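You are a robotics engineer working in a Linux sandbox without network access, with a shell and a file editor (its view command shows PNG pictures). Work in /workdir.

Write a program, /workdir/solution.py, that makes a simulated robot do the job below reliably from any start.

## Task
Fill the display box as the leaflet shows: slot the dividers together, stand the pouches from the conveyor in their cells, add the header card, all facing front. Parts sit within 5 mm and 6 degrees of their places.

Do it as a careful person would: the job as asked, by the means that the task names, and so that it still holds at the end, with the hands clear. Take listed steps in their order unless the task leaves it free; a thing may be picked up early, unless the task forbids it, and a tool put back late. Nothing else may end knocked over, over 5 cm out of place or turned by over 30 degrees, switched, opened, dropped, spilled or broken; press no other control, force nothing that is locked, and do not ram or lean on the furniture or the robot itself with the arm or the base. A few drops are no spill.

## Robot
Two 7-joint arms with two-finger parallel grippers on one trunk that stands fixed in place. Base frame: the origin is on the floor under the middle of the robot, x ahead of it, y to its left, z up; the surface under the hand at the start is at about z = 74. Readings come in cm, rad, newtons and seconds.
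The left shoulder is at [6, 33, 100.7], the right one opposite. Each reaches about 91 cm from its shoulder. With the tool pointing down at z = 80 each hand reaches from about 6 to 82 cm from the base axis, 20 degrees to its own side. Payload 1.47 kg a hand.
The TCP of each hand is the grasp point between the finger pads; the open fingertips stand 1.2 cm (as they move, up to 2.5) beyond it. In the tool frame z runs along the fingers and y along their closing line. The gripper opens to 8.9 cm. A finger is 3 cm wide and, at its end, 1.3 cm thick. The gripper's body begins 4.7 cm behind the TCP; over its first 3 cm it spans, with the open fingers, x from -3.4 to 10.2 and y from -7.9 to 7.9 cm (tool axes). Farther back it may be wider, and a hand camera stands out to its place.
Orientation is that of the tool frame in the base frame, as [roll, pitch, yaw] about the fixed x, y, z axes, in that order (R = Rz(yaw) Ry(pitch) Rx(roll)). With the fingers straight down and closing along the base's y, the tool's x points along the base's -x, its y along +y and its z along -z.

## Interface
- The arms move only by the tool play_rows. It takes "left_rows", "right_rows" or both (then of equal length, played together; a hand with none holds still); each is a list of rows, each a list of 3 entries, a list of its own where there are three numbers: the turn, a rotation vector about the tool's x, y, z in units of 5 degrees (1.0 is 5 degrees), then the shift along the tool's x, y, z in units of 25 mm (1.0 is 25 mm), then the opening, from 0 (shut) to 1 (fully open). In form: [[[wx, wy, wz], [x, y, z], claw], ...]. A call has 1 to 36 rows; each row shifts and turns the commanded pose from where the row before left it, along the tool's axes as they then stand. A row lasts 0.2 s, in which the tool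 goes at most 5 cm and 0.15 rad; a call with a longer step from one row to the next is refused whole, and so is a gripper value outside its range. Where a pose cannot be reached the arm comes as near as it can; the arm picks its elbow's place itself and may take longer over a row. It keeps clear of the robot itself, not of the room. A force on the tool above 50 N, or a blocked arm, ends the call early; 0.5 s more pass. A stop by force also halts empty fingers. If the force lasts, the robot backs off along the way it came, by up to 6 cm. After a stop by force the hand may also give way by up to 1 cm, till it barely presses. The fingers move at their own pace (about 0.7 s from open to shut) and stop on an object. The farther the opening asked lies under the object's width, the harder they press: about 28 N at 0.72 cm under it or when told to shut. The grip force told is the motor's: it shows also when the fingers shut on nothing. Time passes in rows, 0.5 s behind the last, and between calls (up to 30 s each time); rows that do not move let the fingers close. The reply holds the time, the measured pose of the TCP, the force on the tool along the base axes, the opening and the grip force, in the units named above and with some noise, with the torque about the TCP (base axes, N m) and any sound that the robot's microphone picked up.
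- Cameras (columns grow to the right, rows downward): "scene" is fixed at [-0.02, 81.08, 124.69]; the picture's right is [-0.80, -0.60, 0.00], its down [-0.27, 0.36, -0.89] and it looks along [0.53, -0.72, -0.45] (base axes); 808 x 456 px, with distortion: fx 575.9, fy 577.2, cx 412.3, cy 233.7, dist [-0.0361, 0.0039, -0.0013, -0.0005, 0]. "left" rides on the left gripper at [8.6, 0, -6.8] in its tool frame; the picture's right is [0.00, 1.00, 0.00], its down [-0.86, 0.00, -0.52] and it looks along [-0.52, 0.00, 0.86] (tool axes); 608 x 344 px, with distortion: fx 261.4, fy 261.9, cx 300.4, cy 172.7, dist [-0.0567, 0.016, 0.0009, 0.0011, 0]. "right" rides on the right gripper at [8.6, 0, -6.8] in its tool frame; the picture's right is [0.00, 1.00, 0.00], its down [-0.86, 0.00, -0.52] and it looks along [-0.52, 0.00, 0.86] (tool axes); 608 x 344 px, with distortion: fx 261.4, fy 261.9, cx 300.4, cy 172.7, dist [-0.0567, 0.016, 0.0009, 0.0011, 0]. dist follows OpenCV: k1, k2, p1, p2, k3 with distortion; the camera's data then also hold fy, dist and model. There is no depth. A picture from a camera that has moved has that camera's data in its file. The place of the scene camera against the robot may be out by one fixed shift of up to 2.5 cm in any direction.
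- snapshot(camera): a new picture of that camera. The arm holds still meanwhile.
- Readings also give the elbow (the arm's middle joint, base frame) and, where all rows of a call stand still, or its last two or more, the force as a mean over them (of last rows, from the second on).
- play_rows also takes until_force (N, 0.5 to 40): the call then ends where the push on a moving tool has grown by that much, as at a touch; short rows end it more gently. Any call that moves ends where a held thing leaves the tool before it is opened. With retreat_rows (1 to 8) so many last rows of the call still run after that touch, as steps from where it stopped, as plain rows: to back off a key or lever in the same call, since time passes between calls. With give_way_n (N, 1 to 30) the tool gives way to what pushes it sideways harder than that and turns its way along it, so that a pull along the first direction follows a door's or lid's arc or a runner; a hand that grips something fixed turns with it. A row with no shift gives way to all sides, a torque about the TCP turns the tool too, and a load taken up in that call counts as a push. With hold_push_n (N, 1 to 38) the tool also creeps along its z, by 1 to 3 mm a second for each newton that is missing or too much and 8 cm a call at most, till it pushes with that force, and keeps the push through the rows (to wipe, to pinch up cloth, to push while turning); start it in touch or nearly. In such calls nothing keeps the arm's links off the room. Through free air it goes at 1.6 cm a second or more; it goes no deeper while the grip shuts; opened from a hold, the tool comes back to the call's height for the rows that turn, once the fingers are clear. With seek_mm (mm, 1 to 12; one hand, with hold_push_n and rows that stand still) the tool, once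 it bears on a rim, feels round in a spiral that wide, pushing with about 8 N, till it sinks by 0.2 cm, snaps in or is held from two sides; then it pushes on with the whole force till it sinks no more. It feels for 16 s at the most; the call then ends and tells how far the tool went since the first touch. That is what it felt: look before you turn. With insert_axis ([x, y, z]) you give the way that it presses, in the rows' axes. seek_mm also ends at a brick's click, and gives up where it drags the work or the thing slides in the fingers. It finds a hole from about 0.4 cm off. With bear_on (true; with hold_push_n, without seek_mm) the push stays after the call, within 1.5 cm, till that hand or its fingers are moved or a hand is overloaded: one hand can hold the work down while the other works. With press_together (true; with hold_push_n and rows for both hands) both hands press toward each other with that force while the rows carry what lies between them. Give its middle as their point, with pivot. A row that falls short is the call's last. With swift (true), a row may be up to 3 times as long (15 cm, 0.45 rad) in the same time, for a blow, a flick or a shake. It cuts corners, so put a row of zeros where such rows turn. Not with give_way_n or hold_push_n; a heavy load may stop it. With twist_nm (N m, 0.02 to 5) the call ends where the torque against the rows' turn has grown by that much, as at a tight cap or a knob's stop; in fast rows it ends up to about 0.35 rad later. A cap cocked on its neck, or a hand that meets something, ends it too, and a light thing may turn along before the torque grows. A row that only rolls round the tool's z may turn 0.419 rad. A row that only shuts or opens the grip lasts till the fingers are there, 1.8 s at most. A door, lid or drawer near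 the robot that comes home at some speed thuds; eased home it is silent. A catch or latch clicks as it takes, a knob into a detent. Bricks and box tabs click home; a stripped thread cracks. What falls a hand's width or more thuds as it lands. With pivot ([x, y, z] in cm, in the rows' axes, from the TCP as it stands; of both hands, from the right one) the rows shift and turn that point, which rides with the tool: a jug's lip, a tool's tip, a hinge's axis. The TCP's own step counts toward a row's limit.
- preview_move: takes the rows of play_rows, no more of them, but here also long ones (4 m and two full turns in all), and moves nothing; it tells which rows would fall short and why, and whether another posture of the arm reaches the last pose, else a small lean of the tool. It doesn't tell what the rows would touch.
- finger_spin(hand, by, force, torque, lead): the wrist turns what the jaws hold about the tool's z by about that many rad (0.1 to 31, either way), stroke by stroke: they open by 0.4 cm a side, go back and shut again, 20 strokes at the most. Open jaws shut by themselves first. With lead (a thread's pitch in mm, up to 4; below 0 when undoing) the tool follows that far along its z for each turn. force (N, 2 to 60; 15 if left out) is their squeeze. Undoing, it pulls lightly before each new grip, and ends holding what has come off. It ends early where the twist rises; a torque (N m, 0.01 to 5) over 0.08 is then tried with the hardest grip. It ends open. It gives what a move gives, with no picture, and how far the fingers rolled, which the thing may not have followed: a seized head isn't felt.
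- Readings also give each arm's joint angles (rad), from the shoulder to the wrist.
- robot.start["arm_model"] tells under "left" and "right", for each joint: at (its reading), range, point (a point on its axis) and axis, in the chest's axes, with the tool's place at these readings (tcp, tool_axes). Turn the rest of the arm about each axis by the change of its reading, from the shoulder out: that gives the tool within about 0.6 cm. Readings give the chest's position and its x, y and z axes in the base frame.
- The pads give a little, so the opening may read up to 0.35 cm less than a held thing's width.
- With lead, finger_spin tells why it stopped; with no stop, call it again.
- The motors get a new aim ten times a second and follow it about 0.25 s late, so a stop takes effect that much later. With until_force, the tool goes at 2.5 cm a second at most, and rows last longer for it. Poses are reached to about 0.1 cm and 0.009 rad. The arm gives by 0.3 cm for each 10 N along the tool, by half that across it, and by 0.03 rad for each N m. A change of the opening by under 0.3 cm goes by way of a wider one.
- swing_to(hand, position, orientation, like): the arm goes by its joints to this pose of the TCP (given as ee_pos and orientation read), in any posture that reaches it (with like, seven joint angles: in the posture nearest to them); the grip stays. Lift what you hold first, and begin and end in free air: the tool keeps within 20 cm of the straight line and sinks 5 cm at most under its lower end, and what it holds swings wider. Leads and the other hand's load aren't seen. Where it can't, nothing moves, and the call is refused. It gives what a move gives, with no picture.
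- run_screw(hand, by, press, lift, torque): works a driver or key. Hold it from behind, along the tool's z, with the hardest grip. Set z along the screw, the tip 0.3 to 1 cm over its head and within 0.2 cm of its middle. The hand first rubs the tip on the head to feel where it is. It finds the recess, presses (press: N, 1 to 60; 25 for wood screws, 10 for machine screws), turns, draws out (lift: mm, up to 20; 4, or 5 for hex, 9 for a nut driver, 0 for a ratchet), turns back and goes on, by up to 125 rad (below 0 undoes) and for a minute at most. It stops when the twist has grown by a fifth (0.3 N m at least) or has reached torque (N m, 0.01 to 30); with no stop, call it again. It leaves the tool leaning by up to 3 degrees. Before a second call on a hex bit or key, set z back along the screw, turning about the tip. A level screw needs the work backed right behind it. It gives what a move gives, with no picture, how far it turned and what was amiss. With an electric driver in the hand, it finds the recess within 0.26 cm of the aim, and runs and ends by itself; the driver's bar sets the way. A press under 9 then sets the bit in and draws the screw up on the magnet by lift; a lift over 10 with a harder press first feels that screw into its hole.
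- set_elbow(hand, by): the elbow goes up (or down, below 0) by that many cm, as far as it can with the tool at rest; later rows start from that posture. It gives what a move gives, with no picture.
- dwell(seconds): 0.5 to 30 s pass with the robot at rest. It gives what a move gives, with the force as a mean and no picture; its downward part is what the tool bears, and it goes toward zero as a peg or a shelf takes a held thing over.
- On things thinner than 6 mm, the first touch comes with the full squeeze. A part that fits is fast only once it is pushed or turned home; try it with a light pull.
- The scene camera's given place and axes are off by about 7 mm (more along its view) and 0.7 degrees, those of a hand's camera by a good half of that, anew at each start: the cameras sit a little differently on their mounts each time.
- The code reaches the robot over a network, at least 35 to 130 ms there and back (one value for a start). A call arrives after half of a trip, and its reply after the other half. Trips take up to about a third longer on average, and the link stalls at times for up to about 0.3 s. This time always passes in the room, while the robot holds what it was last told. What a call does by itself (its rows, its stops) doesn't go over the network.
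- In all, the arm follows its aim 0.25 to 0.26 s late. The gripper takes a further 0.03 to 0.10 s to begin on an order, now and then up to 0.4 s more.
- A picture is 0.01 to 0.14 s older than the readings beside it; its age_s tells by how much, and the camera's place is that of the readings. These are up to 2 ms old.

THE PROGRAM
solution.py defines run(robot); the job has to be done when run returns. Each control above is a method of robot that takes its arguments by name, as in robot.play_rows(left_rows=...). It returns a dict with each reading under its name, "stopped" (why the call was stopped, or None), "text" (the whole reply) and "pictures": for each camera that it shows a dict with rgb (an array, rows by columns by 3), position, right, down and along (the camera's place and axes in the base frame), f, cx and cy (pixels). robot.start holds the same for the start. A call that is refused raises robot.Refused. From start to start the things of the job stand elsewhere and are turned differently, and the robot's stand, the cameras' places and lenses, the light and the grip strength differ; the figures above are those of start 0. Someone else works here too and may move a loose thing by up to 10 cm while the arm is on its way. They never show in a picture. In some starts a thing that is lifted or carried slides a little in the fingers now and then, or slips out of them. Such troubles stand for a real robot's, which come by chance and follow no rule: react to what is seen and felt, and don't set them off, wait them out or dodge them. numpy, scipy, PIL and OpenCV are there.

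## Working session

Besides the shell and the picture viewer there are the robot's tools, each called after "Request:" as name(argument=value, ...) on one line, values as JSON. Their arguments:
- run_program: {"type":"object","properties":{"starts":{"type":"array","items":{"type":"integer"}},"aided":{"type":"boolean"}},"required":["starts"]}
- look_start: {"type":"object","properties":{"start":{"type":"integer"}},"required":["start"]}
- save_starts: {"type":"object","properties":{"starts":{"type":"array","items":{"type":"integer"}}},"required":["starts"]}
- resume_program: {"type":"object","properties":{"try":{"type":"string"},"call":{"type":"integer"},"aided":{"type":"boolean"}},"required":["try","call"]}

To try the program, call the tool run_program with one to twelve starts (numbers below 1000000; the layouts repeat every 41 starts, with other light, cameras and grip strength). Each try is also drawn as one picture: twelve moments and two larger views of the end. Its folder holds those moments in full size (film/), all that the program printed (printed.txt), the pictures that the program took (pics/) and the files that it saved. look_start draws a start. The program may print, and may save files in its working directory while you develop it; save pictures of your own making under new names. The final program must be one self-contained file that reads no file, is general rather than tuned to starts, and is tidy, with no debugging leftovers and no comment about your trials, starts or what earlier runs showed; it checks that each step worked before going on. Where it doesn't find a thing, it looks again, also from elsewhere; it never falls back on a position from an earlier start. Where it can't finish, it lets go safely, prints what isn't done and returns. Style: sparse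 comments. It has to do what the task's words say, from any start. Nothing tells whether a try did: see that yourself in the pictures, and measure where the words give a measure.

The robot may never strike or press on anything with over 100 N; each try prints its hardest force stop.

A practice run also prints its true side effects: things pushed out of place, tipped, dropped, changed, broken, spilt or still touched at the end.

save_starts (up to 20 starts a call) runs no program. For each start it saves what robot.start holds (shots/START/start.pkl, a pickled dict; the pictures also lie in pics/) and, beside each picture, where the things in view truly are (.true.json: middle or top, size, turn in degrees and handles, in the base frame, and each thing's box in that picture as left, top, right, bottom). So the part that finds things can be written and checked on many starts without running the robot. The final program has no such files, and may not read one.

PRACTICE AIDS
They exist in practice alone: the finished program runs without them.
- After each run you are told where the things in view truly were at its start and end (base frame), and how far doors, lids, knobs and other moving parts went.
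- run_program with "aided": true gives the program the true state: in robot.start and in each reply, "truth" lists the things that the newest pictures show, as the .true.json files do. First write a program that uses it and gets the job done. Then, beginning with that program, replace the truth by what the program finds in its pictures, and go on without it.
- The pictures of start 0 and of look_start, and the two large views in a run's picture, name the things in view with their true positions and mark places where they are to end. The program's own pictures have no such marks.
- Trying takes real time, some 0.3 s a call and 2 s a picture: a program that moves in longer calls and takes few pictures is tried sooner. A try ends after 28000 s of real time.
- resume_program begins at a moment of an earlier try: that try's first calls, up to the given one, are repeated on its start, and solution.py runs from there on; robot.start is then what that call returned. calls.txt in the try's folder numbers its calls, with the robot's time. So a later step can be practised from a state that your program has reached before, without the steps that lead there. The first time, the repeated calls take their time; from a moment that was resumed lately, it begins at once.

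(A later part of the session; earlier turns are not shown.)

```bash
cd /workdir; sed -n 1,290p src/g_job.py
```

```text
Plan = collections.namedtuple("Plan", "cost arm grasp coming going goal put")
Push = collections.namedtuple("Push", "spot way veer drags doubt")
# The way into each place as (x, y, z, roll) of the part's lower left corner, and the force that ends it.
# The header feels for the back wall, then with that corner for the side wall.
ENTRIES = {
    "pouch": ([(0, 0, z, 0) for z in (7, 5.8, 3.5, 1.3, -0.6)], 3),
    "header card": ([(-0.5, -0.45, 8.4, 2), (-0.5, -0.45, 7, 2), (-0.4, -0.45, 6, 2), (0.25, -0.45, 5.9, 2), (0.25, -0.45, 5.1, 2),
                     (0.25, 0.35, 5.1, 2), (0.22, 0.33, 4.7, 0.5), (0.2, 0.2, 3.6, 0), (0.05, 0, 1.5, 0), (0, 0, -0.5, 0)], 8),
    **dict.fromkeys(("long divider", "short divider"), ([(0, 0, z, 0) for z in (7, 6.2, 5.4, 4.6, 3.8, 1.2, -0.5)], 10))}


class Job(Workplace):
    def assign(self):
        """Gives each part its place in the box's frame, and the order of the leaflet."""
        def across(thing):
            return self.box.local(thing.p)

        def crossings(row):
            """How often a pouch that comes round the side of the box has to pass a filled cell."""
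            passes = [(a.place[0][1] - b.place[0][1]) * across(b)[1] > 0 for a, b in itertools.combinations(row, 2) if abs(across(b)[1]) > 9]
            return sum(passes) + (row[-1].place[0][1] == 0)

        longs, shorts = (sorted(self.cards[k:k + 2], key=lambda t: across(t)[0]) for k in (0, 2))
        for k, sign in enumerate((1, -1)):
            longs[k].place = np.array([sign * ROW_PITCH / 2, 0, FLOOR + 2.75]), EYE3
            shorts[k].place = np.array([0, sign * COLUMN_PITCH / 2, FLOOR + 2.75]), turn("z", 90)
        rows = [[], [], []]
        for column, flavour in enumerate(FLAVOURS):
            same = sorted((t for t in self.pouches if flavour in t.colours), key=lambda t: -across(t)[1])
            for row, pouch in enumerate(same):
                pouch.place = np.array([(1 - row) * ROW_PITCH, (1 - column) * COLUMN_PITCH, FLOOR + 5.5]), EYE3
                rows[row].append(pouch)
        for thing in self.cards + self.pouches:
            thing.home = thing.p, thing.R
        header = self.cards[4]
        header.place = np.array([BACK_FACE - 0.25, 0, FLOOR + 9]), EYE3
        back, *ahead = (sorted(row, key=lambda t: abs(across(t)[1])) for row in rows)
        return longs + shorts + back + [t for row in ahead for t in min(itertools.permutations(row), key=crossings)] + [header]

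    def goals(self, thing):
        """The part's place in the base frame; a divider may go either way round."""
        p, R = self.box.world(thing.place[0]), self.box.R @ thing.place[1]
        return [(p, R), (p, R @ turn("z", 180))] if "divider" in thing.kind else [(p, R)]

    def in_place(self, thing, within):
        return any(np.linalg.norm(thing.p - p) < within and angle_between(thing.R, R) < 11 * within for p, R in self.goals(thing))

    def endings(self, thing, arm, grasps=None):
        """The grasps with which this arm can put the part in its place: (grasps, costs, openings, goal) for each way round."""
        grasps, rise = grasps or top_pinches(thing.kind), ENTRIES[thing.kind][0][0][2] + 2
        for goal in self.goals(thing):
            going = grasps.opening(*goal, self.surroundings(thing))
            cost = grasps.cost + arm.effort(grasps.poses(arm, *goal), rise)
            able = (going > 0) & np.isfinite(cost)
            if able.any():
                yield grasps[able], cost[able], np.minimum(going[able], 2.2), goal

    def present_grasp(self, arm):
        pose = -arm.hold[1].T @ arm.hold[0], arm.hold[1].T
        return Grasps([(pose, pose, 0.5 * abs(pose[0][1]))], arm.held_width, top_pinches(arm.load.kind).openings)

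    def beginnings(self, thing, arm, grasps, whim):
        """For each grasp, the cost of taking the part with it, and the opening to come with."""
        cost = arm.effort(grasps.poses(arm, thing.p, thing.R)) + 0.5 * (arm is not self.arm)
        coming, able = np.zeros(len(cost)), np.isfinite(cost)
        coming[able] = grasps[able].opening(thing.p, thing.R, self.surroundings(thing, self.arms))
        return np.where(coming > 0, cost + whim * self.rng.random(len(cost)), np.inf), coming

    def direct_plan(self, thing, whim):
        """The easiest way to take the part and put it in its place with one hand. whim varies the choice."""
        plans = []
        for arm in self.arms:
            if arm.load and not arm.is_pinching():
                continue
            for grasps, ending, going, goal in self.endings(thing, arm, arm.load and self.present_grasp(arm)):
                cost, coming = (np.zeros(1), going) if arm.load else self.beginnings(thing, arm, grasps, whim)
                cost += ending + 0.003 * np.abs(grasps.poses(arm, *goal) - grasps.poses(arm, thing.p, thing.R))[:, 3:].sum(1)
                k = cost.argmin()
                plans += [Plan(cost[k], arm, grasps[k], coming[k], going[k], goal, self.insert)] * bool(np.isfinite(cost[k]))
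        return min(plans, key=lambda plan: plan.cost, default=None)

    def meeting_effort(self, arm, poses):
        """As the arm's effort, for a tool that has to come from its own side."""
        return arm.effort(poses) + 8 * np.maximum(0.4 + arm.side * attitude(poses)[..., 1, 2], 0)

    def drop_hazard(self, p):
        """Grows where a part that fell from there would miss the table, or land behind the belt."""
        x = self.bench.local(p)[..., 0]
        return 0.5 * np.maximum(np.maximum(-5.5 - x, x - BELT_MIDDLE - 2), 0)

    def offers(self, thing, arm):
        """Free poses, low and not over the box, in which the arm could hold a part out to the other one; and their costs."""
        n = 5000
        p = self.rng.uniform([-8, -40, 10], [22, 40, 30], (n, 3))
        poses = arm.poses(self.bench.world(p), attitude(self.rng.uniform([0, -65, -65], [360, 65, 65], (n, 3))))
        cost = self.meeting_effort(arm, poses) + 0.12 * p[:, 2] + 2 * ((p[:, 0] < 13) & (np.abs(p[:, 1]) < 18))
        best = np.argsort(cost)[:900]
        best = best[clearance(hand_blocks(FULL_OPEN), poses[best], self.surroundings(thing)) > 1.9]
        return poses[best], cost[best]

    def first_grasps(self, thing, arm, whim):
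        """The best ways to pick up a fallen part, as (cost, grasp, opening)."""
        if arm.load:
            return [(0, self.present_grasp(arm)[0], arm.release)]
        ways = []
        for grasps in rescue_grasps(thing.kind):
            cost, coming = self.beginnings(thing, arm, grasps, whim)
            cost += grasps.cost
            ways += [(cost[k], grasps[k], coming[k]) for k in np.argsort(cost)[:16] if np.isfinite(cost[k])]
        return ways

    def relay_plan(self, thing, whim, givers=None):
        """A way to pick the part up with one hand and hold it out so that the other can put it in its place."""
        plans, fixed = [], self.surroundings(thing)
        for arm in givers or self.arms:
            taker, (poses, offering) = self.partner(arm), self.offers(thing, arm)
            endings = list(self.endings(thing, taker))
            for cost, grasp, opening in self.first_grasps(thing, arm, whim):
                R = attitude(poses) @ grasp.held_R.T
                p = poses[:, :3] - R @ grasp.held_p
                cost = cost + offering + 0.03 * np.linalg.norm(p - thing.p, axis=1) + self.drop_hazard(p)
                free = thing.blocks.room(p, R, fixed) > 1.9
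                p, R, cost = p[free], R[free], cost[free]
                giver = hand_blocks(opening).placed(grasp.held_p, grasp.held_R)
                for seconds, ending, _, _ in endings:
                    apart = seconds.opening(np.zeros(3), EYE3, giver, 0.6) > 0
                    for k in [k for k in np.argsort(ending) if apart[k]][:18:3]:
                        total = cost + ending[k] + self.meeting_effort(taker, seconds[k].poses(taker, p, R))
                        best = np.argsort(total)[:25]
                        best = best[total[best] < min((plan.cost for plan in plans), default=np.inf)]
                        plans += [Plan(total[i], arm, grasp, opening, opening, (p[i], R[i]), self.offer)
                                  for i in best[seconds[k].opening(p[best], R[best], fixed, 1.5) > 0]]
        return min(plans, key=lambda plan: plan.cost, default=None)

    def card_pushes(self, card):
        """Level pushes on the middle of an edge, and drags on the face of a card that lies flat.

        Fingers that push with a veer turn the card into line with their face, like a trailer that is backed.
        """
        flatness = abs(card.R[2, 0])
        for axis, sign, veer in itertools.product((1, 2), (-1, 1), (0, -12, 12, -25, 25)):
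            outward = sign * card.R[:, axis]
            if abs(outward[2]) < 0.7 and (not veer or flatness > 0.97):
                way = unit(outward * [-1, -1, 0])
                yield Push(card.p + card.half[axis] * outward - 0.7 * way - 1.1 * UP, way, veer, False, 0)
        if flatness > 0.9:
            for way in turn("z", np.arange(0, 360, 45)) @ self.bench.R[:, 0]:
                yield Push(card.p + 0.15 * UP, way, 0, True, 20 * (1 - flatness))

    def pouch_pushes(self, pouch):
        """Towards the belly from all round; where there is no room beside it, the fingers bear on its slope."""
        belly, skin = pouch.world(-1.8 * UP), pouch.world(pouch.point)
        for way in turn("z", np.arange(0, 360, 22.5)) @ self.bench.R[:, 0]:
            behind = np.where(np.abs((skin - belly) @ np.cross(UP, way)) < 1.7, (belly - skin) @ way, -np.inf)
            beside = behind.max() + 1.1
            for back, least in ((beside, TABLE + 1), (beside, belly[2] + 0.4), (beside - 1.9, TABLE + 1), (0.8, TABLE + 1)):
                spot = belly - back * way
                spot[2] = skin[behind > back - 0.4, 2].max(initial=least) - 0.6
                yield Push(spot, way, 0, False, 1.5 * (beside - back) + 0.5 * (least - TABLE - 1))

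    def slides(self, thing, push, whim):
        """How far such a push can take the part, each with the pose in which it comes to rest."""
        fixed, lengths, veer = self.surroundings(thing), np.arange(0, 30.1 if thing.kind == "pouch" else 18.1, 0.5), abs(push.veer)
        turns, edge = turn("z", np.clip(2.5 * lengths, 0, veer) * np.sign(push.veer)), push.spot + 0.7 * push.way
        p, R = edge + lengths[:, None] * push.way + turns @ (thing.p - edge), turns @ thing.R
        room, fall = thing.core.room(p + 0.3 * UP, R, fixed), fixed.hit(p + 0.3 * UP, -UP, 0)
        yielding = min(0.4 + 0.1 * whim, 1) if thing.kind == "pouch" else 0.02 * veer + min(0.1 + 0.15 * whim, 0.7) * push.drags
        free = np.minimum.accumulate(room) > np.clip(room[0] - 0.15, -0.4, 0.05) - yielding
        x, y, z = self.bench.local(p).T
        free &= (fall < 7) & (x > TABLE_EDGE + 3.5) & (np.abs(y) < 54) & ((x < max(x[0] + 0.1, 8)) | (z > BELT_TOP))
        free &= ((np.abs(2.5 * lengths - veer - 4) < 4) | (veer == 0)) & (lengths > 1)
        for k in np.flatnonzero(free)[::-max(4, free.sum() // 6)]:
            rest = p[k] + (0.3 + thing.half[0] - fall[k]) * UP, tipped(R[k], UP)
            yield lengths[k], rest if thing.core.room(rest[0] + 0.2 * UP, rest[1], fixed)[0] > 0.1 else (p[k], R[k])

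    def stroke(self, thing, push, length):
        """The best way to make that push with shut fingers: (cost, arm, first pose, last pose)."""
        spot, way, veer, drags, _ = push
        fixed, aside, hand = self.surroundings(thing), np.cross(UP, way), hand_blocks(0)
        loose = Blocks.joined(t.solid() for t in self.others(thing) if t is not self.bench)
        options, asides = [], [(0, 0)] if veer else list(itertools.product((0, -15, 15, -30, 30), (0, -0.9, 0.9)))
        for yaw, forward, (lean, offset) in itertools.product((0, 90, 180, 270), (0, 20), asides):
            R = turn("z", veer) @ spun(forward * aside) @ spun(lean * way) @ np.array([way, aside, UP]).T @ turn("z", yaw) @ DOWN
            tip = cuboid(-1.5, 1.5, -1.3, 1.3, finger_tip(0), finger_tip(0)) @ R.T
            bearing = tip[tip[:, 2] < tip[:, 2].min() + 0.05].mean(0) if drags else tip.mean(0) + np.ptp(tip @ way) / 2 * way
            p = spot + offset * aside - bearing
            floor = spot[2] + 1.6 - fixed.hit(p + tip + 1.6 * UP, -UP, 0).min()
            p[2] = max(floor, spot[2]) - tip[:, 2].min()
            track = p + np.linspace(0, length + 0.7 * (not drags), 8 + int(length / 3))[:, None] * way
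            bites = hand.room(p - 0.2 * UP if drags else p + 2 * way + 0.12 * UP, R, thing.core.placed(thing.p, thing.R))[0] < 0
            if bites and hand.room(track + 0.45 * UP, R, fixed).min() > 0.3:
                room = min(hand.room(track, R, loose).min(), 1.5)
                cost = 0.05 * (forward + 2 * abs(lean)) + abs(offset) + 3 * (1.5 - room) if room > 0.6 else np.inf
                for arm in self.arms:
                    poses = arm.poses(track, np.tile(R, (len(track), 1, 1)), arm.bearing(track.mean(0)) + 180)
                    options.append((cost + arm.effort(poses).max(), arm, poses[0], poses[-1]))
        return min(options, key=lambda option: option[0], default=(np.inf,))

    @contextlib.contextmanager
    def supposing(self, thing, pose):
        here, (thing.p, thing.R) = (thing.p, thing.R), pose
        yield
        thing.p, thing.R = here

    def shoves(self, thing, whim):
        """The best pushes that take a lying part to where it can be gripped, or at least into the open."""
        def awkwardness(there):
            with self.supposing(thing, there):
                grips = [way[0] for arm in self.arms for way in self.first_grasps(thing, arm, 0)]
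                if grips:
                    return min(grips) - 2 * np.log(len(grips))
                if thing.kind == "pouch":
                    return 60 + np.linalg.norm(self.bench.local(thing.p)[:2] - CLEARINGS, axis=1).min()
                return 60 + (5 - fixed.gaps(thing.solid(), 5)).sum()

        fixed, options = self.surroundings(thing), []
        for push in list(self.pouch_pushes(thing) if thing.kind == "pouch" else self.card_pushes(thing)):
            tried = sum(np.linalg.norm(p - thing.p) < 1.2 and old.way @ push.way > 0.9 and old.drags == push.drags for p, old in thing.pushes)
            for length, there in list(self.slides(thing, push, whim))[::-1]:
                cost, *stroke = self.stroke(thing, push, length)
                if not np.isfinite(cost):
                    break
                cost += push.doubt + 25 * tried + awkwardness(there) + self.drop_hazard(there[0]) + 0.1 * length + whim * self.rng.random()
                options.append((cost, push, *stroke, there))
        return sorted(options, key=lambda option: option[0])[:3]

    def shove(self, thing, whim):
        soft = thing.kind == "pouch"
        for _, push, arm, first, last, there in self.shoves(thing, whim):
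            self.use(arm)
            arm.opening, play = 0, 1 if soft else 0.5 * push.drags
            if self.travel(arm, raised(first, 4)):
                thing.pushes.append((thing.p, push))
                arm.move(raised(first, 0.8 + play), step=0.6, until_force=3)
                touches = not arm.move(raised(first, -0.15 - 0.5 * push.drags), step=0.08, until_force=2)
                if arm.aim[2] < first[2] + 0.3 + play:
                    feel = {"until_force": 15, "hold_push_n": 2 + push.drags} if touches and not soft else {"until_force": 7}
                    arm.move(np.r_[last[:2], arm.aim[2], last[3:]], step=0.5, **feel)
                    thing.p, thing.R = there
                clear = raised(arm.aim, 0.5) if push.drags else arm.aim + 0.4 * unit(first - last)
                arm.move(clear, raised(clear, 4.5), step=1)
                return True
        return False

    def take(self, thing, pictures, plan):
        """Comes up to the part, looks once more and grips it. A hand that held it out lets go."""
        arm, grasp = plan.arm, plan.grasp
        self.use(arm)
        arm.opening = plan.coming
        planned = grasp.poses(arm, thing.p, thing.R)
        if not self.travel(arm, backed(planned, 4)):
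            return False
        close = self.snap(arm, thing)
        if np.linalg.norm(thing.p - thing.missed_at) > 0.6 and not self.has_stayed(thing, close):
            thing.missed_at = thing.p.copy()
            return False
        if thing.kind != "pouch" and not self.blends_in(thing):
            refine(thing, pictures + [close], self.others(thing), 0.5 * (thing.play if self.is_standing(thing) else ANYHOW))
        if self.is_standing(thing) and not self.in_box(thing):
            thing.home = thing.p, thing.R
        pose = grasp.poses(arm, thing.p, thing.R)
        if grasp.plunge and abs(pose[5]) < 5:
            pose[5] = 0
        if np.abs(pose - planned)[:3].max() > 1.2 or not arm.move(backed(pose, 3), pose, step=0.6, until_force=5):
            arm.move(backed(arm.aim, 3))
            return False
        arm.settle(pose, 0.12)
        if grasp.plunge:
            arm.move(backed(arm.aim, -grasp.plunge), step=0.1, until_force=4)
        width = arm.grip(0)
        if not max(0.1, grasp.width - 1.2) < width < grasp.width + 0.9 + angle_between(grasp.R, grasp.held_R) / 25:
            arm.release = plan.coming
            self.let_go(arm)
            return False
        p, R = arm.frame()
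        miss = ((thing.p - p) @ R + grasp.p @ grasp.R) * [1, 0, 1]
        giver, self.grips = self.holder(), self.grips + 1
        arm.load, arm.hold = thing, (miss - grasp.held_p @ grasp.held_R, grasp.held_R.T)
        arm.held_width = min(width, grasp.width + 0.3)
        if giver:
            self.let_go(giver)
            self.park(giver)
        return True

    def follow_load(self, arm):
        p, R = arm.frame()
        arm.load.p, arm.load.R = p + R @ arm.hold[0], R @ arm.hold[1]

    def holding_at(self, arm, p, R):
        """The tool's pose that has its load at this pose."""
```

```bash
cd /workdir; sed -n 290,560p src/g_job.py
```

```text
        """The tool's pose that has its load at this pose."""
        tool = R @ arm.hold[1].T
        return arm.poses(p - tool @ arm.hold[0], tool)

    def lift(self, arm, load, obstacles):
        """A pose in which the load is clear: straight above, or up along its own face where it lies under something."""
        face, lengths, options = arm.load.R[:, 0], np.arange(1.5, 20, 0.5), []
        for way, merit in ((UP, 1.0), (UP - face * face[2], 0.0))[:1 + (0.15 < abs(face[2]) < 0.93)]:
            lifts = arm.aim + lengths[:, None] * np.r_[unit(way), 0, 0, 0]
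            room = np.minimum(clearance(load, lifts, obstacles), MARGIN)
            scraping = np.minimum.accumulate(np.minimum(clearance(arm.load.core.placed(*arm.hold), lifts, self.bench.solid()), 0))
            merit = merit + np.minimum(room, 4 * room) + 6 * scraping - 0.08 * lengths - 3 * np.maximum(arm.strain(lifts), 0)
            options.append((merit.max(), lifts[merit.argmax()]))
        return max(options, key=lambda option: option[0])[1]

    def carry(self, arm, goal, via=None):
        """Lifts the load clear and takes it to the goal, low over what is beneath; a load that starts aslant, by feel."""
        def toll(p):
            x, y, z = np.moveaxis(self.bench.local(p - tool_above), -1, 0)
            in_gap = pouch & (x > BACK_FACE - 1) & (x < 15.5) & (y > -15)
            return 1 + 0.25 * np.maximum(z - BELT_TOP * (x > 15.5), 0) + (1 + 3 * pouch) * self.drop_hazard(p - tool_above) + 3 * in_gap

        thing, pouch = arm.load, arm.load.kind == "pouch"
        load, obstacles = thing.blocks.swollen([0, 0.5, 0.7]).placed(*arm.hold), self.obstacles(arm, thing)
        for retry in (False, True):
            self.follow_load(arm)
            tool_above = arm.frame()[0] - [*thing.p[:2], TABLE + thing.foot()]
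            guard = {"until_force": 10} if retry or thing.R[2, 2] < 0.99 else {}
            lifted = self.lift(arm, load, obstacles)
            router = Router(arm, lifted, goal, Blocks.joined([hand_blocks(arm.held_width), load]), obstacles, toll)
            corners = via is not None and not retry and router.plain(via) or router.corners(pouch)
            if arm.move(lifted, step=1) and corners is not None and arm.move(*corners, step=2.5, **guard):
                return True
            if arm.has_lost():
                break
        return False

    def lower(self, arm, poses, force):
        """Down by way of these poses, steering as it goes. Gives the height at which it ended."""
        for k, pose in enumerate(poses, 1):
            if not arm.move(pose, step=0.15 if k == len(poses) else 0.3, until_force=force):
                break
        return arm.measured()[2]

    def way_in(self, arm, p, R):
        """The tool's poses that lead its load into the place at this pose."""
        corner, poses = arm.load.half * [0, 1, -1], []
        for *offset, roll in ENTRIES[arm.load.kind][0]:
            rolled = R @ turn("x", -roll)
            poses.append(self.holding_at(arm, p + self.box.R @ offset + (R - rolled) @ corner, rolled))
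        return poses

    def insert(self, arm, goal):
        """Takes the load to its place and lowers it in; where it catches on the way in, tries a little to the side."""
        thing = arm.load
        way = min(range(len(self.goals(thing))), key=lambda k: angle_between(self.goals(thing)[k][1], goal[1]))
        # Lengthwise, a short divider bridges the narrow gap beside the box.
        bridging = thing.kind == "short divider" and self.box.local(thing.p)[1] < -20 and abs(thing.R[:, 1] @ self.box.R[:, 1]) > 0.9
        if not self.carry(arm, self.way_in(arm, *goal)[0], self.box.world(-11 * EYE3[1]) if bridging else None):
            return False
        for attempt, nudge in enumerate([(0, 0), (0, 0), (0, 0.15), (0, -0.15), (0.15, 0), (-0.15, 0), (0, 0.3), (0, -0.3)]):
            if attempt < 2:
                self.follow_load(arm)
                self.track_box(arm)
            p, R = self.goals(thing)[way]
            hover, *poses = self.way_in(arm, p + R @ [*nudge, 0], R)
            arm.settle(hover)
            height = self.lower(arm, poses, ENTRIES[thing.kind][1]) - self.holding_at(arm, p, R)[2]
            if arm.has_lost() or height < 1.5:
                return not arm.has_lost()
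            arm.move(np.r_[arm.aim[:2], hover[2], arm.aim[3:]], hover, step=1)
            in_slots = thing.kind == "short divider" and height < 2.4
            if attempt and not thing.caught and not in_slots:
                break
        thing.caught = True
        return False

    def press_home(self, arm, thing):
        """Presses on a divider's top edge with shut fingers; true if the edge is as low as it should be."""
        touch = np.r_[self.goals(thing)[0][0] + (thing.half[2] + finger_tip(0)) * UP, arm.aim[3], 0, 0]
        arm.opening = 0
        over = raised(arm.aim, max(0, touch[2] + 1.6 - arm.aim[2]))
        arm.move(over, np.r_[touch[:2], over[2], touch[3:]])
        height = self.lower(arm, [raised(touch, z) for z in (1.6, 0.6, -0.8)], 8) - touch[2]
        arm.move(raised(touch, max(height, 0) + 3), step=1.5)
        return abs(height) < 0.3

    def offer(self, arm, goal):
        return self.carry(arm, self.holding_at(arm, *goal))

    def put_aside(self, arm):
        """Lowers the load till it touches, where it came from, else on a free spot, at worst where it is; and lets go."""
        self.follow_load(arm)
        thing, spots = arm.load, [(*arm.load.home, 0.3)]
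        fixed, hand, turns = self.surroundings(thing), hand_blocks(arm.release), turn("z", self.rng.uniform(-120, 120, 200))
        if thing.kind == "pouch":
            spots += [(self.bench.world([BELT_MIDDLE, self.rng.uniform(-52, 40), BELT_TOP + thing.half[2]]), R, 1.9) for R in turns]
        for R in turns @ thing.R:
            spots.append((self.bench.world([0, arm.side * self.rng.uniform(46, 54) + 3, -(thing.hull @ R[2]).min()]), R, 1.9))
        for p, R, margin in spots:
            pose = self.holding_at(arm, p, R)
            if (np.isfinite(arm.effort(pose)) and clearance(hand, pose, fixed)[0] > (0.2 if arm.is_pinching() else -0.6)
                    and thing.blocks.room(p + 2.5 * UP, R, fixed)[0] > margin):
                if self.carry(arm, raised(pose, 3)):
                    arm.settle(raised(pose, 3))
                break
        if not arm.has_lost():
            self.follow_load(arm)
            arm.move(raised(arm.aim, -1 - thing.foot()), step=0.25, until_force=3)
        self.follow_load(arm)
        if np.linalg.norm(thing.p - p) < 0.6:
            thing.p, thing.R = p, R
        else:
            thing.fallen = True
        self.let_go(arm)

    def bring(self, thing, plan):
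        """Takes the gripped part to the plan's goal and tells whether it should be there.

        One that won't go in is held out to be looked at, or else put aside.
        """
        arm, origin = plan.arm, (thing.p, thing.R)
        arm.release = plan.going
        arrived = plan.put(arm, plan.goal)
        self.follow_load(arm)
        if arrived and plan.put == self.offer:
            return True
        if not arrived and not arm.has_lost():
            showing = plan.put == self.insert and self.relay_plan(thing, 1, [arm])
            if showing:
                self.bring(thing, showing)
            else:
                self.put_aside(arm)
            if plan.put == self.insert:
                self.remeasure_box()
            return False
        self.let_go(arm)
        for spot in (plan.goal, origin):
            if plan.put == self.insert and np.linalg.norm((spot[0] - thing.p)[:2]) < 1.5:
                thing.p, thing.R = spot
                return spot is plan.goal
        thing.fallen = True
        return False

    def check_hold(self, arm):
        """Learns from pictures how the part sits in the hand that holds it out. Gives the pictures."""
        thing, pictures = arm.load, []
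        self.follow_load(arm)
        for _ in range(2):
            pictures += self.look(thing, pictures)
        arm.play([arm.aim])
        if arm.has_lost():
            self.let_go(arm)
            return self.hunt(thing, pictures)
        squeezed = thing.kind == "pouch" and arm.held_width > 3.8
        for fits in (lambda: self.confirm(thing, pictures, ANYHOW / 2), lambda: self.pin_down(thing, pictures, thing.R)):
            if not squeezed and fits():
                p, R = arm.frame()
                offset, axes = (thing.p - p) @ R, R.T @ thing.R
                if arm.is_pinching():
                    offset, axes = offset * [1, 0, 1], tipped(axes, EYE3[1])
                arm.hold = offset, axes
                break
            self.follow_load(arm)
        return pictures

    def postpone(self, thing):
        """Leaves a pouch that lies beside the box till the belt is clear: it trades places with one of its flavour."""
        waiting = [t for t in self.pouches if t.name == thing.name and t is not thing and self.is_standing(t) and not self.in_box(t)]
        if not waiting or (np.abs(self.box.local(thing.world(thing.hull))[:, :2]) < [7.5, 12.5]).all(1).any():
            return False
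        spare = min(waiting, key=lambda t: t.place[0][0])
        thing.p, thing.R, thing.home, spare.p, spare.R, spare.home = spare.p, spare.R, spare.home, thing.p, thing.R, thing.home
        return True

    def fit(self, thing):
        """Gets one part into its place, whatever it takes on the way."""
        misses = doubts = holds = 0
        for attempt in range(24):
            holds = holds + 1 if self.holder() else 0
            pictures = self.check_hold(self.holder()) if self.holder() else self.locate(thing)
            if self.in_place(thing, 0.42 if thing.kind == "header card" else min(0.28 + 0.03 * attempt, 0.4)):
                return
            while self.strayed and not self.holder():
                self.locate(self.strayed[0])
            plan = self.direct_plan(thing, misses) or self.relay_plan(thing, misses)
            if self.holder() and (plan is None or holds > 4):
                self.put_aside(self.holder())
                misses += 1
            elif plan is None and self.postpone(thing):
                misses = 0
            elif plan is None:
                misses += 1
                if (misses > 2 or not any(self.first_grasps(thing, arm, 0) for arm in self.arms)) and not self.shove(thing, misses):
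                    thing.fallen, doubts = True, doubts + 1
                    if doubts > 2:
                        raise Stuck(f"a {thing.name} can't be reached")
            elif not plan.arm.load and not self.take(thing, pictures, plan):
                misses += 1
            elif not self.bring(thing, plan):
                misses += bool(self.holder())
            elif plan.put == self.insert and "divider" in thing.kind:
                if self.press_home(plan.arm, thing):
                    return
                thing.fallen = True
        raise Stuck(f"a {thing.name} won't go into its place")

    def recheck_pouches(self, pouches):
        """Looks over the filled box, and refits the pouches that no longer sit right."""
        for _ in range(3):
            pictures = []
            for pouch in pouches[::2]:
                pictures += self.look(pouch, pictures[-1:], (22, 28))
            for pouch in pouches:
                before = pouch.p, pouch.R
                pouch.done = self.is_standing(pouch) and self.confirm(pouch, pictures, STANDING / 2) and self.in_place(pouch, 0.4)
                if not pouch.done:
                    pouch.p, pouch.R = before
            grips = self.grips
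            for pouch in pouches:
                if not pouch.done:
                    self.fit(pouch)
                    pouch.done = True
            if self.grips == grips:
                return

    def work(self):
        self.survey()
        order = self.assign()
        for thing in order:
            if thing.kind == "header card":
                self.recheck_pouches([t for t in order if t.kind == "pouch"])
            grips = self.grips
            self.fit(thing)
            thing.done = True
        if self.grips > grips + 1:
            self.recheck_pouches([t for t in order if t.kind == "pouch"])

    def withdraw(self):
        """Puts down what is still held and takes both hands clear."""
        if self.holder():
            self.put_aside(self.holder())
        for arm in sorted(self.arms, key=lambda arm: arm is not self.arm):
            self.park(arm)


def run(robot):
    job = Job(robot)
    for step in (job.work, job.withdraw):
        try:
            step()
        except (Stuck, robot.Refused) as trouble:
            print("Stopped:", trouble)
    missing = [thing.name for thing in job.cards + job.pouches if not thing.done]
    print("Not in place: " + ", ".join(missing) if missing else "The display box is filled.")
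```

```bash
cd /workdir; ls runs | tail -8; cat dev/log.sh; cat dev/hook.py; cat dev/resume.py; cat /tmp/rescfg.py; cat runs/051*/printed.txt | cut -c1-220 | tail -70
```

```text
048_start2201
049_start2202
049_start2203
049_start2204
049_start2205
049_start2206
049_start2207
051_start2204
#!/bin/bash
# log.sh run: the lines that tell of drops and recovery
for r in /workdir/runs/$1*; do echo "== $(basename $r)"; grep -v '^ *$' $r/printed.txt | grep -v " lower \| carry \| locate \|take True.* w0\.[23][0-9]* *\[\|find_delivered\| elbow \|fit_box\|DROP on${X:+\|$X}" | sed 's/doubt.*\] \[/[/; s/ \[[0-9.]*s\]$//; s/  */ /g; s/ divider at//; s/ pouch at//; s/^ *[0-9.]* c[0-9]* //; s/\[ /[/g' | cut -c1-${W:-170} | tail -${N:-45}; done


# ---- development logging ----
import pickle, time as _time, traceback
np.set_printoptions(precision=2, suppress=True, linewidth=200)
class _Spy:
    def __init__(s, robot):
        s.r = robot; s.start = robot.start; s.Refused = robot.Refused; s.truth = []; s.t = 0; s.n = 0; s.np = 0; s.hooks = []
        s.note(robot.start)
    def note(s, r):
        s.truth = r.get('truth', s.truth); s.t = r.get('time', s.t)
    def __getattr__(s, k):
        def f(**kw):
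            if s.n > _S.get('limit', 1500): raise RuntimeError('call limit')
            r = getattr(s.r, k)(**kw); s.n += 1; s.note(r)
            for u in s.truth:
                if u['name'] == 'display box':
                    b = np.r_[u['centre'], u['yaw'] / 4, u['tilt'] / 4]; b0 = _S.setdefault('box0', b)
                    if np.abs(b - b0).max() > .45 and s.np != _S.get('boxp'): _S['box0'] = b; _S['boxp'] = s.np; _log('BOX MOVED', (b - b0).round(1))
            ex = [x for x in r['text'].split('\n') if x.startswith('heard')]
            if ex: _log('HEARD', ex)
            if k == 'snapshot':
                c = kw['camera']; shot = dict(r['pictures'][c]); rgb = shot.pop('rgb'); s.np += 1
                j = _S['job']; a = j.arms[c == 'right']
                cv2.imwrite(f'p{s.np:03d}.png', rgb[:, :, ::-1])
                pickle.dump(dict(shot=shot, truth=r.get('truth'), hand=c, mount=a.mount.copy(), frame=a.frame(), width=float(a.read('width')), call=s.n,
                                 other=j.arms[c == 'left'].solid().__dict__, things=[(t.name, t.p, t.R) for t in [j.box] + j.cards + j.pouches]), open(f'p{s.np:03d}.pkl', 'wb'))
            if k == 'set_elbow': _log('elbow', kw, r[kw['hand'] + '_elbow'])
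            return r
        return f
_S = {}
def _log(*a):
    r = _S['robot']; print(f'{r.t:6.1f} c{r.n} p{r.np}', *a)
_NAMES = {'long divider': 'long', 'short divider': 'short', 'header card': 'header', 'pouch': 'mini pouch', 'box': 'display box'}
def _true(t):
    c = [u for u in _S['robot'].truth if _NAMES[t.kind] in u['name']]
    if t.p is None or not c: return None
    p = t.p + ([.4, 0, 3.7] if t.kind == 'box' else 0)
    return min(c, key=lambda u: np.linalg.norm(p - u['centre'])), p
def _cmp(t):
    if t.p is None: return f'{t.name} None'
    yaw = np.degrees(np.arctan2(t.R[1, 1], t.R[0, 1])) - 180; tilt = np.degrees(np.arccos(np.clip(t.R[2, 2], -1, 1)))
    b = _S['job'].box
    s = f'{t.name} at {b.local(t.p).round(1) if t is not b else t.p} y{wrap(yaw):.0f} t{tilt:.0f}'
    r = _true(t)
    if r: u, p = r; s += f" ERR {p - u['centre']} dy{wrap(yaw - u['yaw']):.0f} T{u['tilt']}"
    return s
def _wrap(cls, name, after):
    f = getattr(cls, name)
    def g(self, *a, **k):
        t0 = _time.process_time(); r = f(self, *a, **k); s = after(self, r, *a, **k)
        if s is not None: _log(name, s, f'[{_time.process_time() - t0:.1f}s]')
        return r
    setattr(cls, name, g)
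def _play(a, r, poses, **k):
    j = np.degrees(a.read('joint angles')); sp, ro, be = a.posture(a.aim)
    if not r and 'left the tool' not in str(a.last['stopped']) and not ('until_force' in k and a.last['stopped']) or (abs(a.roll() - ro) > 25 and abs(a.roll()) > 140):
        return f"{a.name} {'ok' if r else 'FAIL'} {a.last['stopped']} want {poses[-1]} off {a.measured() - poses[-1]} spare {sp:.1f} roll {a.roll():.0f}/{ro:.0f} bend {j[5]:.0f}/{be:.0f}"
_wrap(Arm, 'play', _play)
_wrap(Workplace, 'fit_box', lambda j, r, P, s, *x, **k: f"{r:.2f} {_cmp(j.box)} yaw {np.degrees(np.arctan2(j.box.R[1,0],j.box.R[0,0])):.2f}" + (f" {j.arms[0].mount} {j.arms[1].mount} doubt {j.box.doubt}" if 'mounts' in k else '') if len(P) > 1 or r < .65 else None)
_wrap(Arm, 'unwind', lambda a, r: f"{a.name} {a.read('joint angles')}")
_wrap(Evidence, 'climb', lambda e, r, p, *a, **k: f'crease score {r[2].max():.0f} views {len(e.views)}' if len(p) == 3 and e.creased else None)

_wrap(Workplace, 'find_delivered', lambda j, r, t, P: _cmp(t))
_wrap(Workplace, 'confirm', lambda j, r, t, P, *a: None if r else f'NO {_cmp(t)} {np.round(agreement(t, P, j.others(t)), 2)}')
_wrap(Workplace, 'locate', lambda j, r, t, *a: f'{_cmp(t)} doubt {t.doubt[[0,1,4,5]]}')
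def _odd(t):
    b = _S['job'].box; o = []
    for u in _S['robot'].truth:
        q = b.local(np.array(u['centre']))
        if _NAMES[t.kind] in u['name'] and (u['tilt'] > 4 or not any(v is not t and v.p is not None and np.linalg.norm(v.p - u['centre']) < 1 for v in _S['job'].cards + _S['job'].pouches)): o.append(f"{q.round(1)} y{u['yaw']:.0f} T{u['tilt']}")
    return o
_wrap(Workplace, 'search', lambda j, r, t, *a: ' | '.join(f'{s:.0f} {j.box.local(p).round(1)} t{np.degrees(np.arccos(R[2,2])):.0f}' for s, p, R in r[:2]) + f' TRUE {_odd(t)}')
_wrap(Workplace, 'has_stayed', lambda j, r, t, P: None if r else f'NO {_cmp(t)} {np.round(agreement(t, [P], j.others(t)), 2)}')
_wrap(Workplace, 'pin_down', lambda j, r, t, *a: f'{r} {_cmp(t)}')
_wrap(Workplace, 'travel', lambda j, r, a, g: None if r else f'NO {a.name} {a.aim} -> {g}')
_wrap(Workplace, 'look', lambda j, r, t, *a: None if r else f'NO {t.name}')
_wrap(Job, 'relay_plan', lambda j, r, t, *w: f'{r and (round(r.cost,1), r.arm.name, r.grasp.width, round(angle_between(r.grasp.R, r.grasp.held_R)), j.box.local(r.goal[0]).round())}'.replace('array','').replace('np.float64',''))
_wrap(Job, 'put_aside', lambda j, r, a: f'{j.box.local(a.aim[:3])}')
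_wrap(Job, 'shove', lambda j, r, t, w: f'{r} {_cmp(t)}')
_move = Arm.move
def _move2(a, *g, **k):
    r = _move(a, *g, **k)
    if a.opening == 0 and not a.load and _S.get('shoves') and k.get('step') == .5 and k.get('until_force') in (7, 15): _log('  stroke', r, str(a.last['stopped'])[:18], 'at', _S['job'].box.local(a.measured()[:3]), a.measured()[3:].round(), 'want', _S['job'].box.local(g[-1][:3]), 'F', a.read('wrist_force'))
    return r
Arm.move = _move2
_wrap(Job, 'check_hold', lambda j, r, a: f'{a.load and _cmp(a.load)}')
_wrap(Job, 'recheck_pouches', lambda j, r, P: ' '.join(_cmp(t).split('ERR')[-1] for t in P))
_wrap(Job, 'take', lambda j, r, t, P, p: f"{r} {p.arm.name} {p.arm.aim[3:].round()} {_cmp(t)} w{p.arm.read('width')} {[t.name for t in j.strayed] or ''}")
def _held(j, a):
    j.follow_load(a); return f"{_cmp(a.load)} w{a.read('width')}"
_wrap(Job, 'carry', lambda j, r, a, g, *_: f'{r} {_held(j, a)}')
_wrap(Job, 'lower', lambda j, r, a, *x: f"{r - x[0][-1][2] - .55:.2f} F{a.read('wrist_force')} " + (_held(j, a) if a.load else ''))
_wrap(Arm, 'grip', lambda a, r, w: (_S.update(gt=_S['robot'].t, gp=a.aim.copy()) if w == 0 else None))
def _slip(a, r):
    if r and _S.get('said') != _S['gt']:
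        _S['said'] = _S['gt']; return f"SLIP {a.load.name} after {_S['robot'].t - _S['gt']:.1f} s, moved {(a.measured() - _S['gp'])[:3]}"
_wrap(Arm, 'has_lost', _slip)
_wrap(Router, 'corners', lambda r, c, *_: f'{[_S["job"].box.local(p[:3]).round().tolist() for p in [r.ends[0]] + c]}'.replace('.0', '') if c and r.arm.load and _S.get('routes') else None if c else f'NONE {r.ends} {r.room} {r.strain}')
_Job_init = Job.__init__
def _init(self, robot):
    _S['job'] = self; _Job_init(self, robot)
Job.__init__ = _init
_run = run
def run(robot):
    _S['robot'] = _Spy(robot)
    try:
        _run(_S['robot'])
    except Exception:
        traceback.print_exc(file=__import__('sys').stdout)
    _log('END cpu', round(_time.process_time()))
    print(' ' * 2500)

# ---- practice only: goes on from a moment of a clean try ----
def _resumed(robot):
    name, k, where, upto = _S['resume'] if isinstance(_S['resume'], tuple) else _S['resume'][min(_S['resume'], key=lambda t: abs(t - robot.start['time']))]; start = pickle.load(open(f"/workdir/shots/{name.split('start')[1]}/start.pkl", 'rb'))
    robot.start = start; j = Job(robot); r = robot.dwell(seconds=.5)
    P, M = pickle.load(open(f'/workdir/runs/{name}/state.pkl', 'rb'))
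    for t, q in zip([j.box] + j.cards + j.pouches, P): t.p, t.R = q
    for a, m in zip(j.arms, M): a.mount[:] = m; a.last = r; a.aim_here(); a.opening = float(a.read('width'))
    for x in j.fixtures: x.p, x.R = j.box.p, j.box.R
    j.unsurveyed = Blocks.spanning(); order = j.assign(); j.grips = 1; j.arm = min(j.arms, key=lambda a: a.aim[2])
    for t in order[:k]: t.p, t.R = j.goals(t)[0]; t.done = True
    if 'prepare' in _S: _S['prepare'](j, order)
    t = order[k]; t.p, t.fallen = j.box.world(np.array(where, float)), True
    try:
        for t in order[k:upto]: j.fit(t); t.done = True; _log('FITTED', _cmp(t))
    except Stuck as e: _log('STUCK', e, _cmp(t))
    j.withdraw()
_run = _resumed
_S['limit'] = 400; _S['shoves'] = 1
_S['resume'] = {466.7: ('049_start2202', 2, [0,-11,8], 3), 215.4: ('049_start2204', 1, [0,24,8], 2)}
 217.6 c4 p1 elbow {'hand': 'left', 'by': 30} [-13.63, 39.0, 122.01]
 222.8 c6 p2 search 529 [ 1.2 23.8  4.5] t85 | 498 [ 1.6 23.8  2. ] t89 TRUE ['[ 1.2 23.7  4.6] y-86 T91'] [9.7s]
 237.4 c10 p4 search 989 [ 1.2 23.6  4.4] t90 | 908 [ 1.4 23.7  2.1] t89 TRUE ['[ 1.2 23.7  4.6] y-86 T91'] [16.6s]
 237.4 c10 p4 pin_down True long divider at [ 1.3 23.7  4.5] y94 t91 ERR [ 0.07  0.   -0.13] dy-180 T91 [3.0s]
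 237.4 c10 p4 locate long divider at [ 1.3 23.7  4.5] y94 t91 ERR [ 0.07  0.   -0.13] dy-180 T91 doubt [0.03 0.04 1.06 0.22] [32.0s]
 237.4 c10 p4 relay_plan ((13.1), 'left', 0.3, 32, ([ -4., -35.,  24.])) [17.2s]
 279.1 c15 p5 take True left [107.  46.  57.] long divider at [ 1.3 23.7  4.5] y94 t91 ERR [ 0.07  0.   -0.31] dy-180 T99 w1.12  [0.5s]
 293.4 c17 p5 play left FAIL None want [ 45.35  -6.41  89.34 200.97 -19.66  24.86] off [  0.09   0.81  -0.05 -62.51  43.25  21.27] spare 21.1 roll 54/52 bend 116/55 [0.0s]
 295.5 c19 p5 play left FAIL None want [ 44.93 -10.42  90.71 263.42 -63.26   3.25] off [   0.53    4.78    0.04 -124.74   86.32   42.48] spare 20.8 roll 55/50 bend 110/56 [0.0s]
 295.5 c19 p5 carry False long divider at [-5.8  0.8 14.7] y144 t134 ERR [ 0.02  0.17 -0.18] dy-179 T134 w0.27 [1.1s]
 298.4 c21 p5 play left FAIL None want [ 52.3   52.24  91.73 251.29  23.06  45.72] off [  -6.8   -56.78    0.71 -108.13    0.2     0.07] spare 20.3 roll 57/49 bend 110/60 [0.0s]
 300.8 c23 p5 play left FAIL None want [ 51.21  52.77  92.29 251.29  23.06  45.72] off [  -5.56  -56.88    1.76 -105.73    0.36    0.04] spare 19.7 roll 57/48 bend 112/63 [0.0s]
 300.8 c23 p5 carry False long divider at [-6.3  1.8 18. ] y150 t134 ERR [ 0.01  0.17 -0.21] dy-179 T134 w0.27 [1.3s]
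 304.6 c24 p5 play left FAIL None want [ 45.65  -4.11  85.05 145.56  23.42  45.76] off [ 0.12  0.41  5.52  0.9   0.69 -0.56] spare 20.5 roll 60/53 bend 112/60 [0.0s]
 306.6 c26 p5 HEARD ['heard: thud']
 306.6 c26 p5 play left FAIL None want [ 42.62  -5.11  93.47 146.46  24.12  45.21] off [ 2.98  1.45 -2.65  0.46  0.    0.  ] spare 20.4 roll 61/53 bend 112/60 [0.0s]
 306.6 c26 p5 put_aside [-1.48 -3.65 16.82] [1.4s]
 316.7 c28 p5 unwind left [-0.65 -0.33 -0.01  1.99 -0.    1.48 -0.13] [0.0s]
 322.0 c31 p6 elbow {'hand': 'left', 'by': 30} [-7.83, 38.64, 126.51]
 326.2 c33 p7 search -6 [-11.    1.6  12.3] t90 | -38 [ 15.9 -12.2  12.1] t112 TRUE ['[-33.8   3.  -57.8] y164 T99'] [4.1s]
 343.3 c41 p11 search 46 [ -6.7 -27.4  10.9] t75 | 36 [ -3.8 -28.4   8.6] t124 TRUE ['[-33.8   3.  -57.8] y164 T99'] [14.2s]
 365.7 c43 p11 elbow {'hand': 'right', 'by': 30} [-1.61, -36.55, 129.45]
 370.3 c47 p13 search -37 [ 23.4 -38.7  11.3] t12 | -38 [ 23.5 -41.    6.9] t90 TRUE ['[-33.8   3.  -57.8] y164 T99'] [10.5s]
 370.3 c47 p13 confirm NO long divider at [ 22.4 -39.   13.5] y119 t164 ERR [ 20.26 -39.03  10.42] dy-151 T0 [69.74  0.59] [0.1s]
 370.3 c47 p13 pin_down False long divider at [ 22.4 -39.   13.5] y119 t164 ERR [ 20.26 -39.03  10.42] dy-151 T0 [2.5s]
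 389.1 c51 p15 search -37 [ 11.5 -37.9  11.2] t21 | -37 [ 12.9 -36.4  12.7] t148 TRUE ['[-33.8   3.  -57.8] y164 T99'] [11.7s]
 389.1 c51 p15 confirm NO long divider at [ 11.6 -38.   11.2] y53 t20 ERR [  9.48 -37.98   8.14] dy143 T0 [0. 0.] [0.1s]
 389.1 c51 p15 pin_down False long divider at [ 11.6 -38.   11.2] y53 t20 ERR [  9.48 -37.98   8.14] dy143 T0 [2.7s]
 425.2 c64 p20 elbow {'hand': 'right', 'by': 30} [-9.31, -29.58, 126.12]
 430.4 c67 p21 elbow {'hand': 'right', 'by': 30} [-2.89, -37.32, 129.05]
 440.0 c72 p23 search -40 [41.2 -7.3  4.1] t97 | -40 [ 44.1 -15.7   9. ] t138 TRUE ['[-33.8   3.  -57.8] y164 T99'] [40.3s]
 440.0 c72 p23 STUCK a long divider is not in sight long divider at [-6.2  2.1 14.4] y151 t134 ERR [-8.31  2.12 11.33] dy-119 T0
 471.3 c73 p23 END cpu 150
                                                                                                                                                                                                                            
```

```bash
cd /workdir; ls runs/051*/ runs/051*/film; sed -n 105,125p runs/051*/calls.txt | cut -c1-400; cat src/a_shape.py | sed -n 1,143p
```

```text
runs/051_start2204/:
calls.txt
film
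film.png
p001.pkl
p001.png
p002.pkl
p002.png
p003.pkl
p003.png
p004.pkl
p004.png
p005.pkl
p005.png
p006.pkl
p006.png
p007.pkl
p007.png
p008.pkl
p008.png
p009.pkl
p009.png
p010.pkl
p010.png
p011.pkl
p011.png
p012.pkl
p012.png
p013.pkl
p013.png
p014.pkl
p014.png
p015.pkl
p015.png
p016.pkl
p016.png
p017.pkl
p017.png
p018.pkl
p018.png
p019.pkl
p019.png
p020.pkl
p020.png
p021.pkl
p021.png
p022.pkl
p022.png
p023.pkl
p023.png
pics
printed.txt
solution.py

runs/051_start2204/film:
00_0s.png
01_20s.png
02_37s.png
03_58s.png
04_83s.png
05_111s.png
06_166s.png
07_201s.png
08_274s.png
09_333s.png
10_410s.png
11_471s.png
105 274.1 s play_rows
106 274.2 s snapshot
107 277.1 s play_rows
108 277.9 s play_rows
109 279.1 s play_rows
110 281.2 s play_rows
111 293.4 s play_rows
112 294.7 s play_rows
113 295.5 s play_rows
114 297.4 s play_rows
115 298.4 s play_rows
116 300.0 s play_rows
117 300.8 s play_rows
118 304.6 s play_rows
119 305.8 s play_rows
120 306.6 s play_rows
121 313.2 s play_rows
122 316.7 s swing_to
123 320.1 s play_rows
124 320.2 s snapshot
125 322.0 s set_elbow
"""Fills the display box: dividers, nine pouches, header card. Lengths in cm, angles in degrees."""
import collections
import contextlib
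import copy
import functools
import itertools

import cv2
import numpy as np
from scipy.sparse import coo_matrix
from scipy.sparse.csgraph import dijkstra
from scipy.spatial.transform import Rotation as Rot

EYE3 = np.eye(3)
UP = EYE3[2]
DOWN = np.diag([-1.0, 1.0, -1.0])
SIGNS = np.array(list(itertools.product((-1.0, 1.0), repeat=3)))
FLAVOURS = ("teal", "yellow", "red")
TABLE = 74.0
FULL_OPEN = 8.9


def turn(axis, degrees):
    return Rot.from_euler(axis, degrees, degrees=True).as_matrix()


def spun(vector):
    return Rot.from_rotvec(vector, degrees=True).as_matrix()


def wrap(degrees):
    return (degrees + 180.0) % 360.0 - 180.0


def unit(v):
    return v / np.linalg.norm(v, axis=-1, keepdims=True)


def angle_between(Ra, Rb):
    return float(np.degrees(Rot.from_matrix(Ra.T @ Rb).magnitude()))


def tipped(R, line):
    """The attitude nearest to R that has its x along this line."""
    return Rot.align_vectors([np.sign(R[:, 0] @ line) * line], [R[:, 0]])[0].as_matrix() @ R


def largest(v):
    return np.maximum(np.maximum(v[..., 0], v[..., 1]), v[..., 2])


def dot(a, b):
    return np.einsum("...i,...i->...", a, b)


def lattice(ticks):
    return np.stack(np.meshgrid(*ticks, indexing="ij"), -1)


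class Blocks:
    """A set of oriented boxes."""

    def __init__(self, centre, half, axes):
        self.centre, self.half, self.axes = centre, half, axes

    @staticmethod
    def spanning(*spans):
        """From (x0, x1, y0, y1, z0, z1) tuples."""
        s = np.array(spans, float).reshape(-1, 3, 2)
        return Blocks(s.mean(2), np.abs(s[..., 1] - s[..., 0]) / 2, np.tile(EYE3, (len(s), 1, 1)))

    @staticmethod
    def joined(sets):
        sets = list(sets) + [Blocks.spanning()]
        return Blocks(*(np.concatenate([getattr(s, k) for s in sets]) for k in ("centre", "half", "axes")))

    def placed(self, p, R):
        """At one pose, or copied to each of a stack of poses."""
        p, R = np.reshape(p, (-1, 1, 3)), np.reshape(R, (-1, 1, 3, 3))
        centre = p + (R @ self.centre[..., None])[..., 0]
        axes = np.broadcast_to(R @ self.axes, centre.shape + (3,))
        return Blocks(centre.reshape(-1, 3), np.tile(self.half, (len(centre), 1)), axes.reshape(-1, 3, 3))

    def swollen(self, by):
        return Blocks(self.centre, self.half + by, self.axes)

    def corners(self):
        return self.centre[:, None] + (SIGNS * self.half[:, None]) @ self.axes.transpose(0, 2, 1)

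    def edges(self):
        """The ends of all edges."""
        pairs = [(a, a + b) for a in range(8) for b in (1, 2, 4) if not a & b]
        return self.corners()[:, pairs].reshape(-1, 2, 3)

    def reach(self):
        return (np.abs(self.axes) @ self.half[..., None])[..., 0]

    def separators(self, other, i, j):
        """For these pairs of boxes, the lines that may part them and their joint half length along each."""
        A, B = self.axes[i].transpose(0, 2, 1), other.axes[j].transpose(0, 2, 1)
        crossed = np.cross(A[:, :, None], B[:, None]).reshape(-1, 9, 3)
        lines = np.concatenate([A, B, crossed / (np.linalg.norm(crossed, axis=2, keepdims=True) + 1e-9)], 1)
        spans = np.abs(lines @ self.axes[i]) @ self.half[i][..., None] + np.abs(lines @ other.axes[j]) @ other.half[j][..., None]
        return lines, np.where(np.abs(lines).sum(2) > 0.9, spans[..., 0], np.inf)

    def gaps(self, other, far=2.0):
        """For each box, a lower bound of its distance to the other set."""
        i, j = np.nonzero(largest(np.abs(self.centre[:, None] - other.centre) - self.reach()[:, None] - other.reach()) < far)
        lines, spans = self.separators(other, i, j)
        gap = np.abs(lines @ (self.centre[i] - other.centre[j])[..., None])[..., 0] - spans
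        out = np.full(len(self.centre), far)
        np.minimum.at(out, i, gap.max(1, initial=-np.inf))
        return out

    def room(self, p, R, other):
        """The least gap with this set at each of a stack of poses."""
        return self.placed(p, R).gaps(other).reshape(-1, len(self.centre)).min(1)

    def gap_field(self, other, ticks, far=2.0):
        """The least gap with this set shifted to each point of a grid."""
        i, j = np.indices((len(self.centre), len(other.centre))).reshape(2, -1)
        middles, reaches = other.centre[j] - self.centre[i], self.reach()[i] + other.reach()[j] + far
        bounds = np.array([np.searchsorted(ticks[k], [middles[:, k] - reaches[:, k], middles[:, k] + reaches[:, k]]) for k in range(3)])
        near = (bounds[:, 0] < bounds[:, 1]).all(0)
        points = lattice(ticks)
        out = np.full(points.shape[:3], far)
        for lines, spans, middle, ends in zip(*self.separators(other, i[near], j[near]), middles[near], bounds.transpose(2, 0, 1)[near]):
            window = tuple(slice(*end) for end in ends)
            gap = (np.abs(lines @ (points[window] - middle).reshape(-1, 3).T) - spans[:, None]).max(0)
            out[window] = np.minimum(out[window], gap.reshape(out[window].shape))
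        return out

    def hit(self, origin, rays, swell=0.15):
        """How far along each ray the first box begins; inf where all are missed."""
        o = np.einsum("...ki,kij->...kj", origin[..., None, :] - self.centre, self.axes)
        d = (rays @ np.hstack([*self.axes, np.zeros((3, 0))])).reshape(rays.shape[:-1] + self.half.shape) + 1e-9
        middle, depth = -o / d, (self.half + swell) / np.abs(d)
        near, far = largest(middle - depth), -largest(-middle - depth)
        return np.where((near <= far) & (far > 0), np.maximum(near, 0), np.inf).min(-1, initial=np.inf)


def cuboid(*span):
    return Blocks.spanning(span).corners()[0]
```

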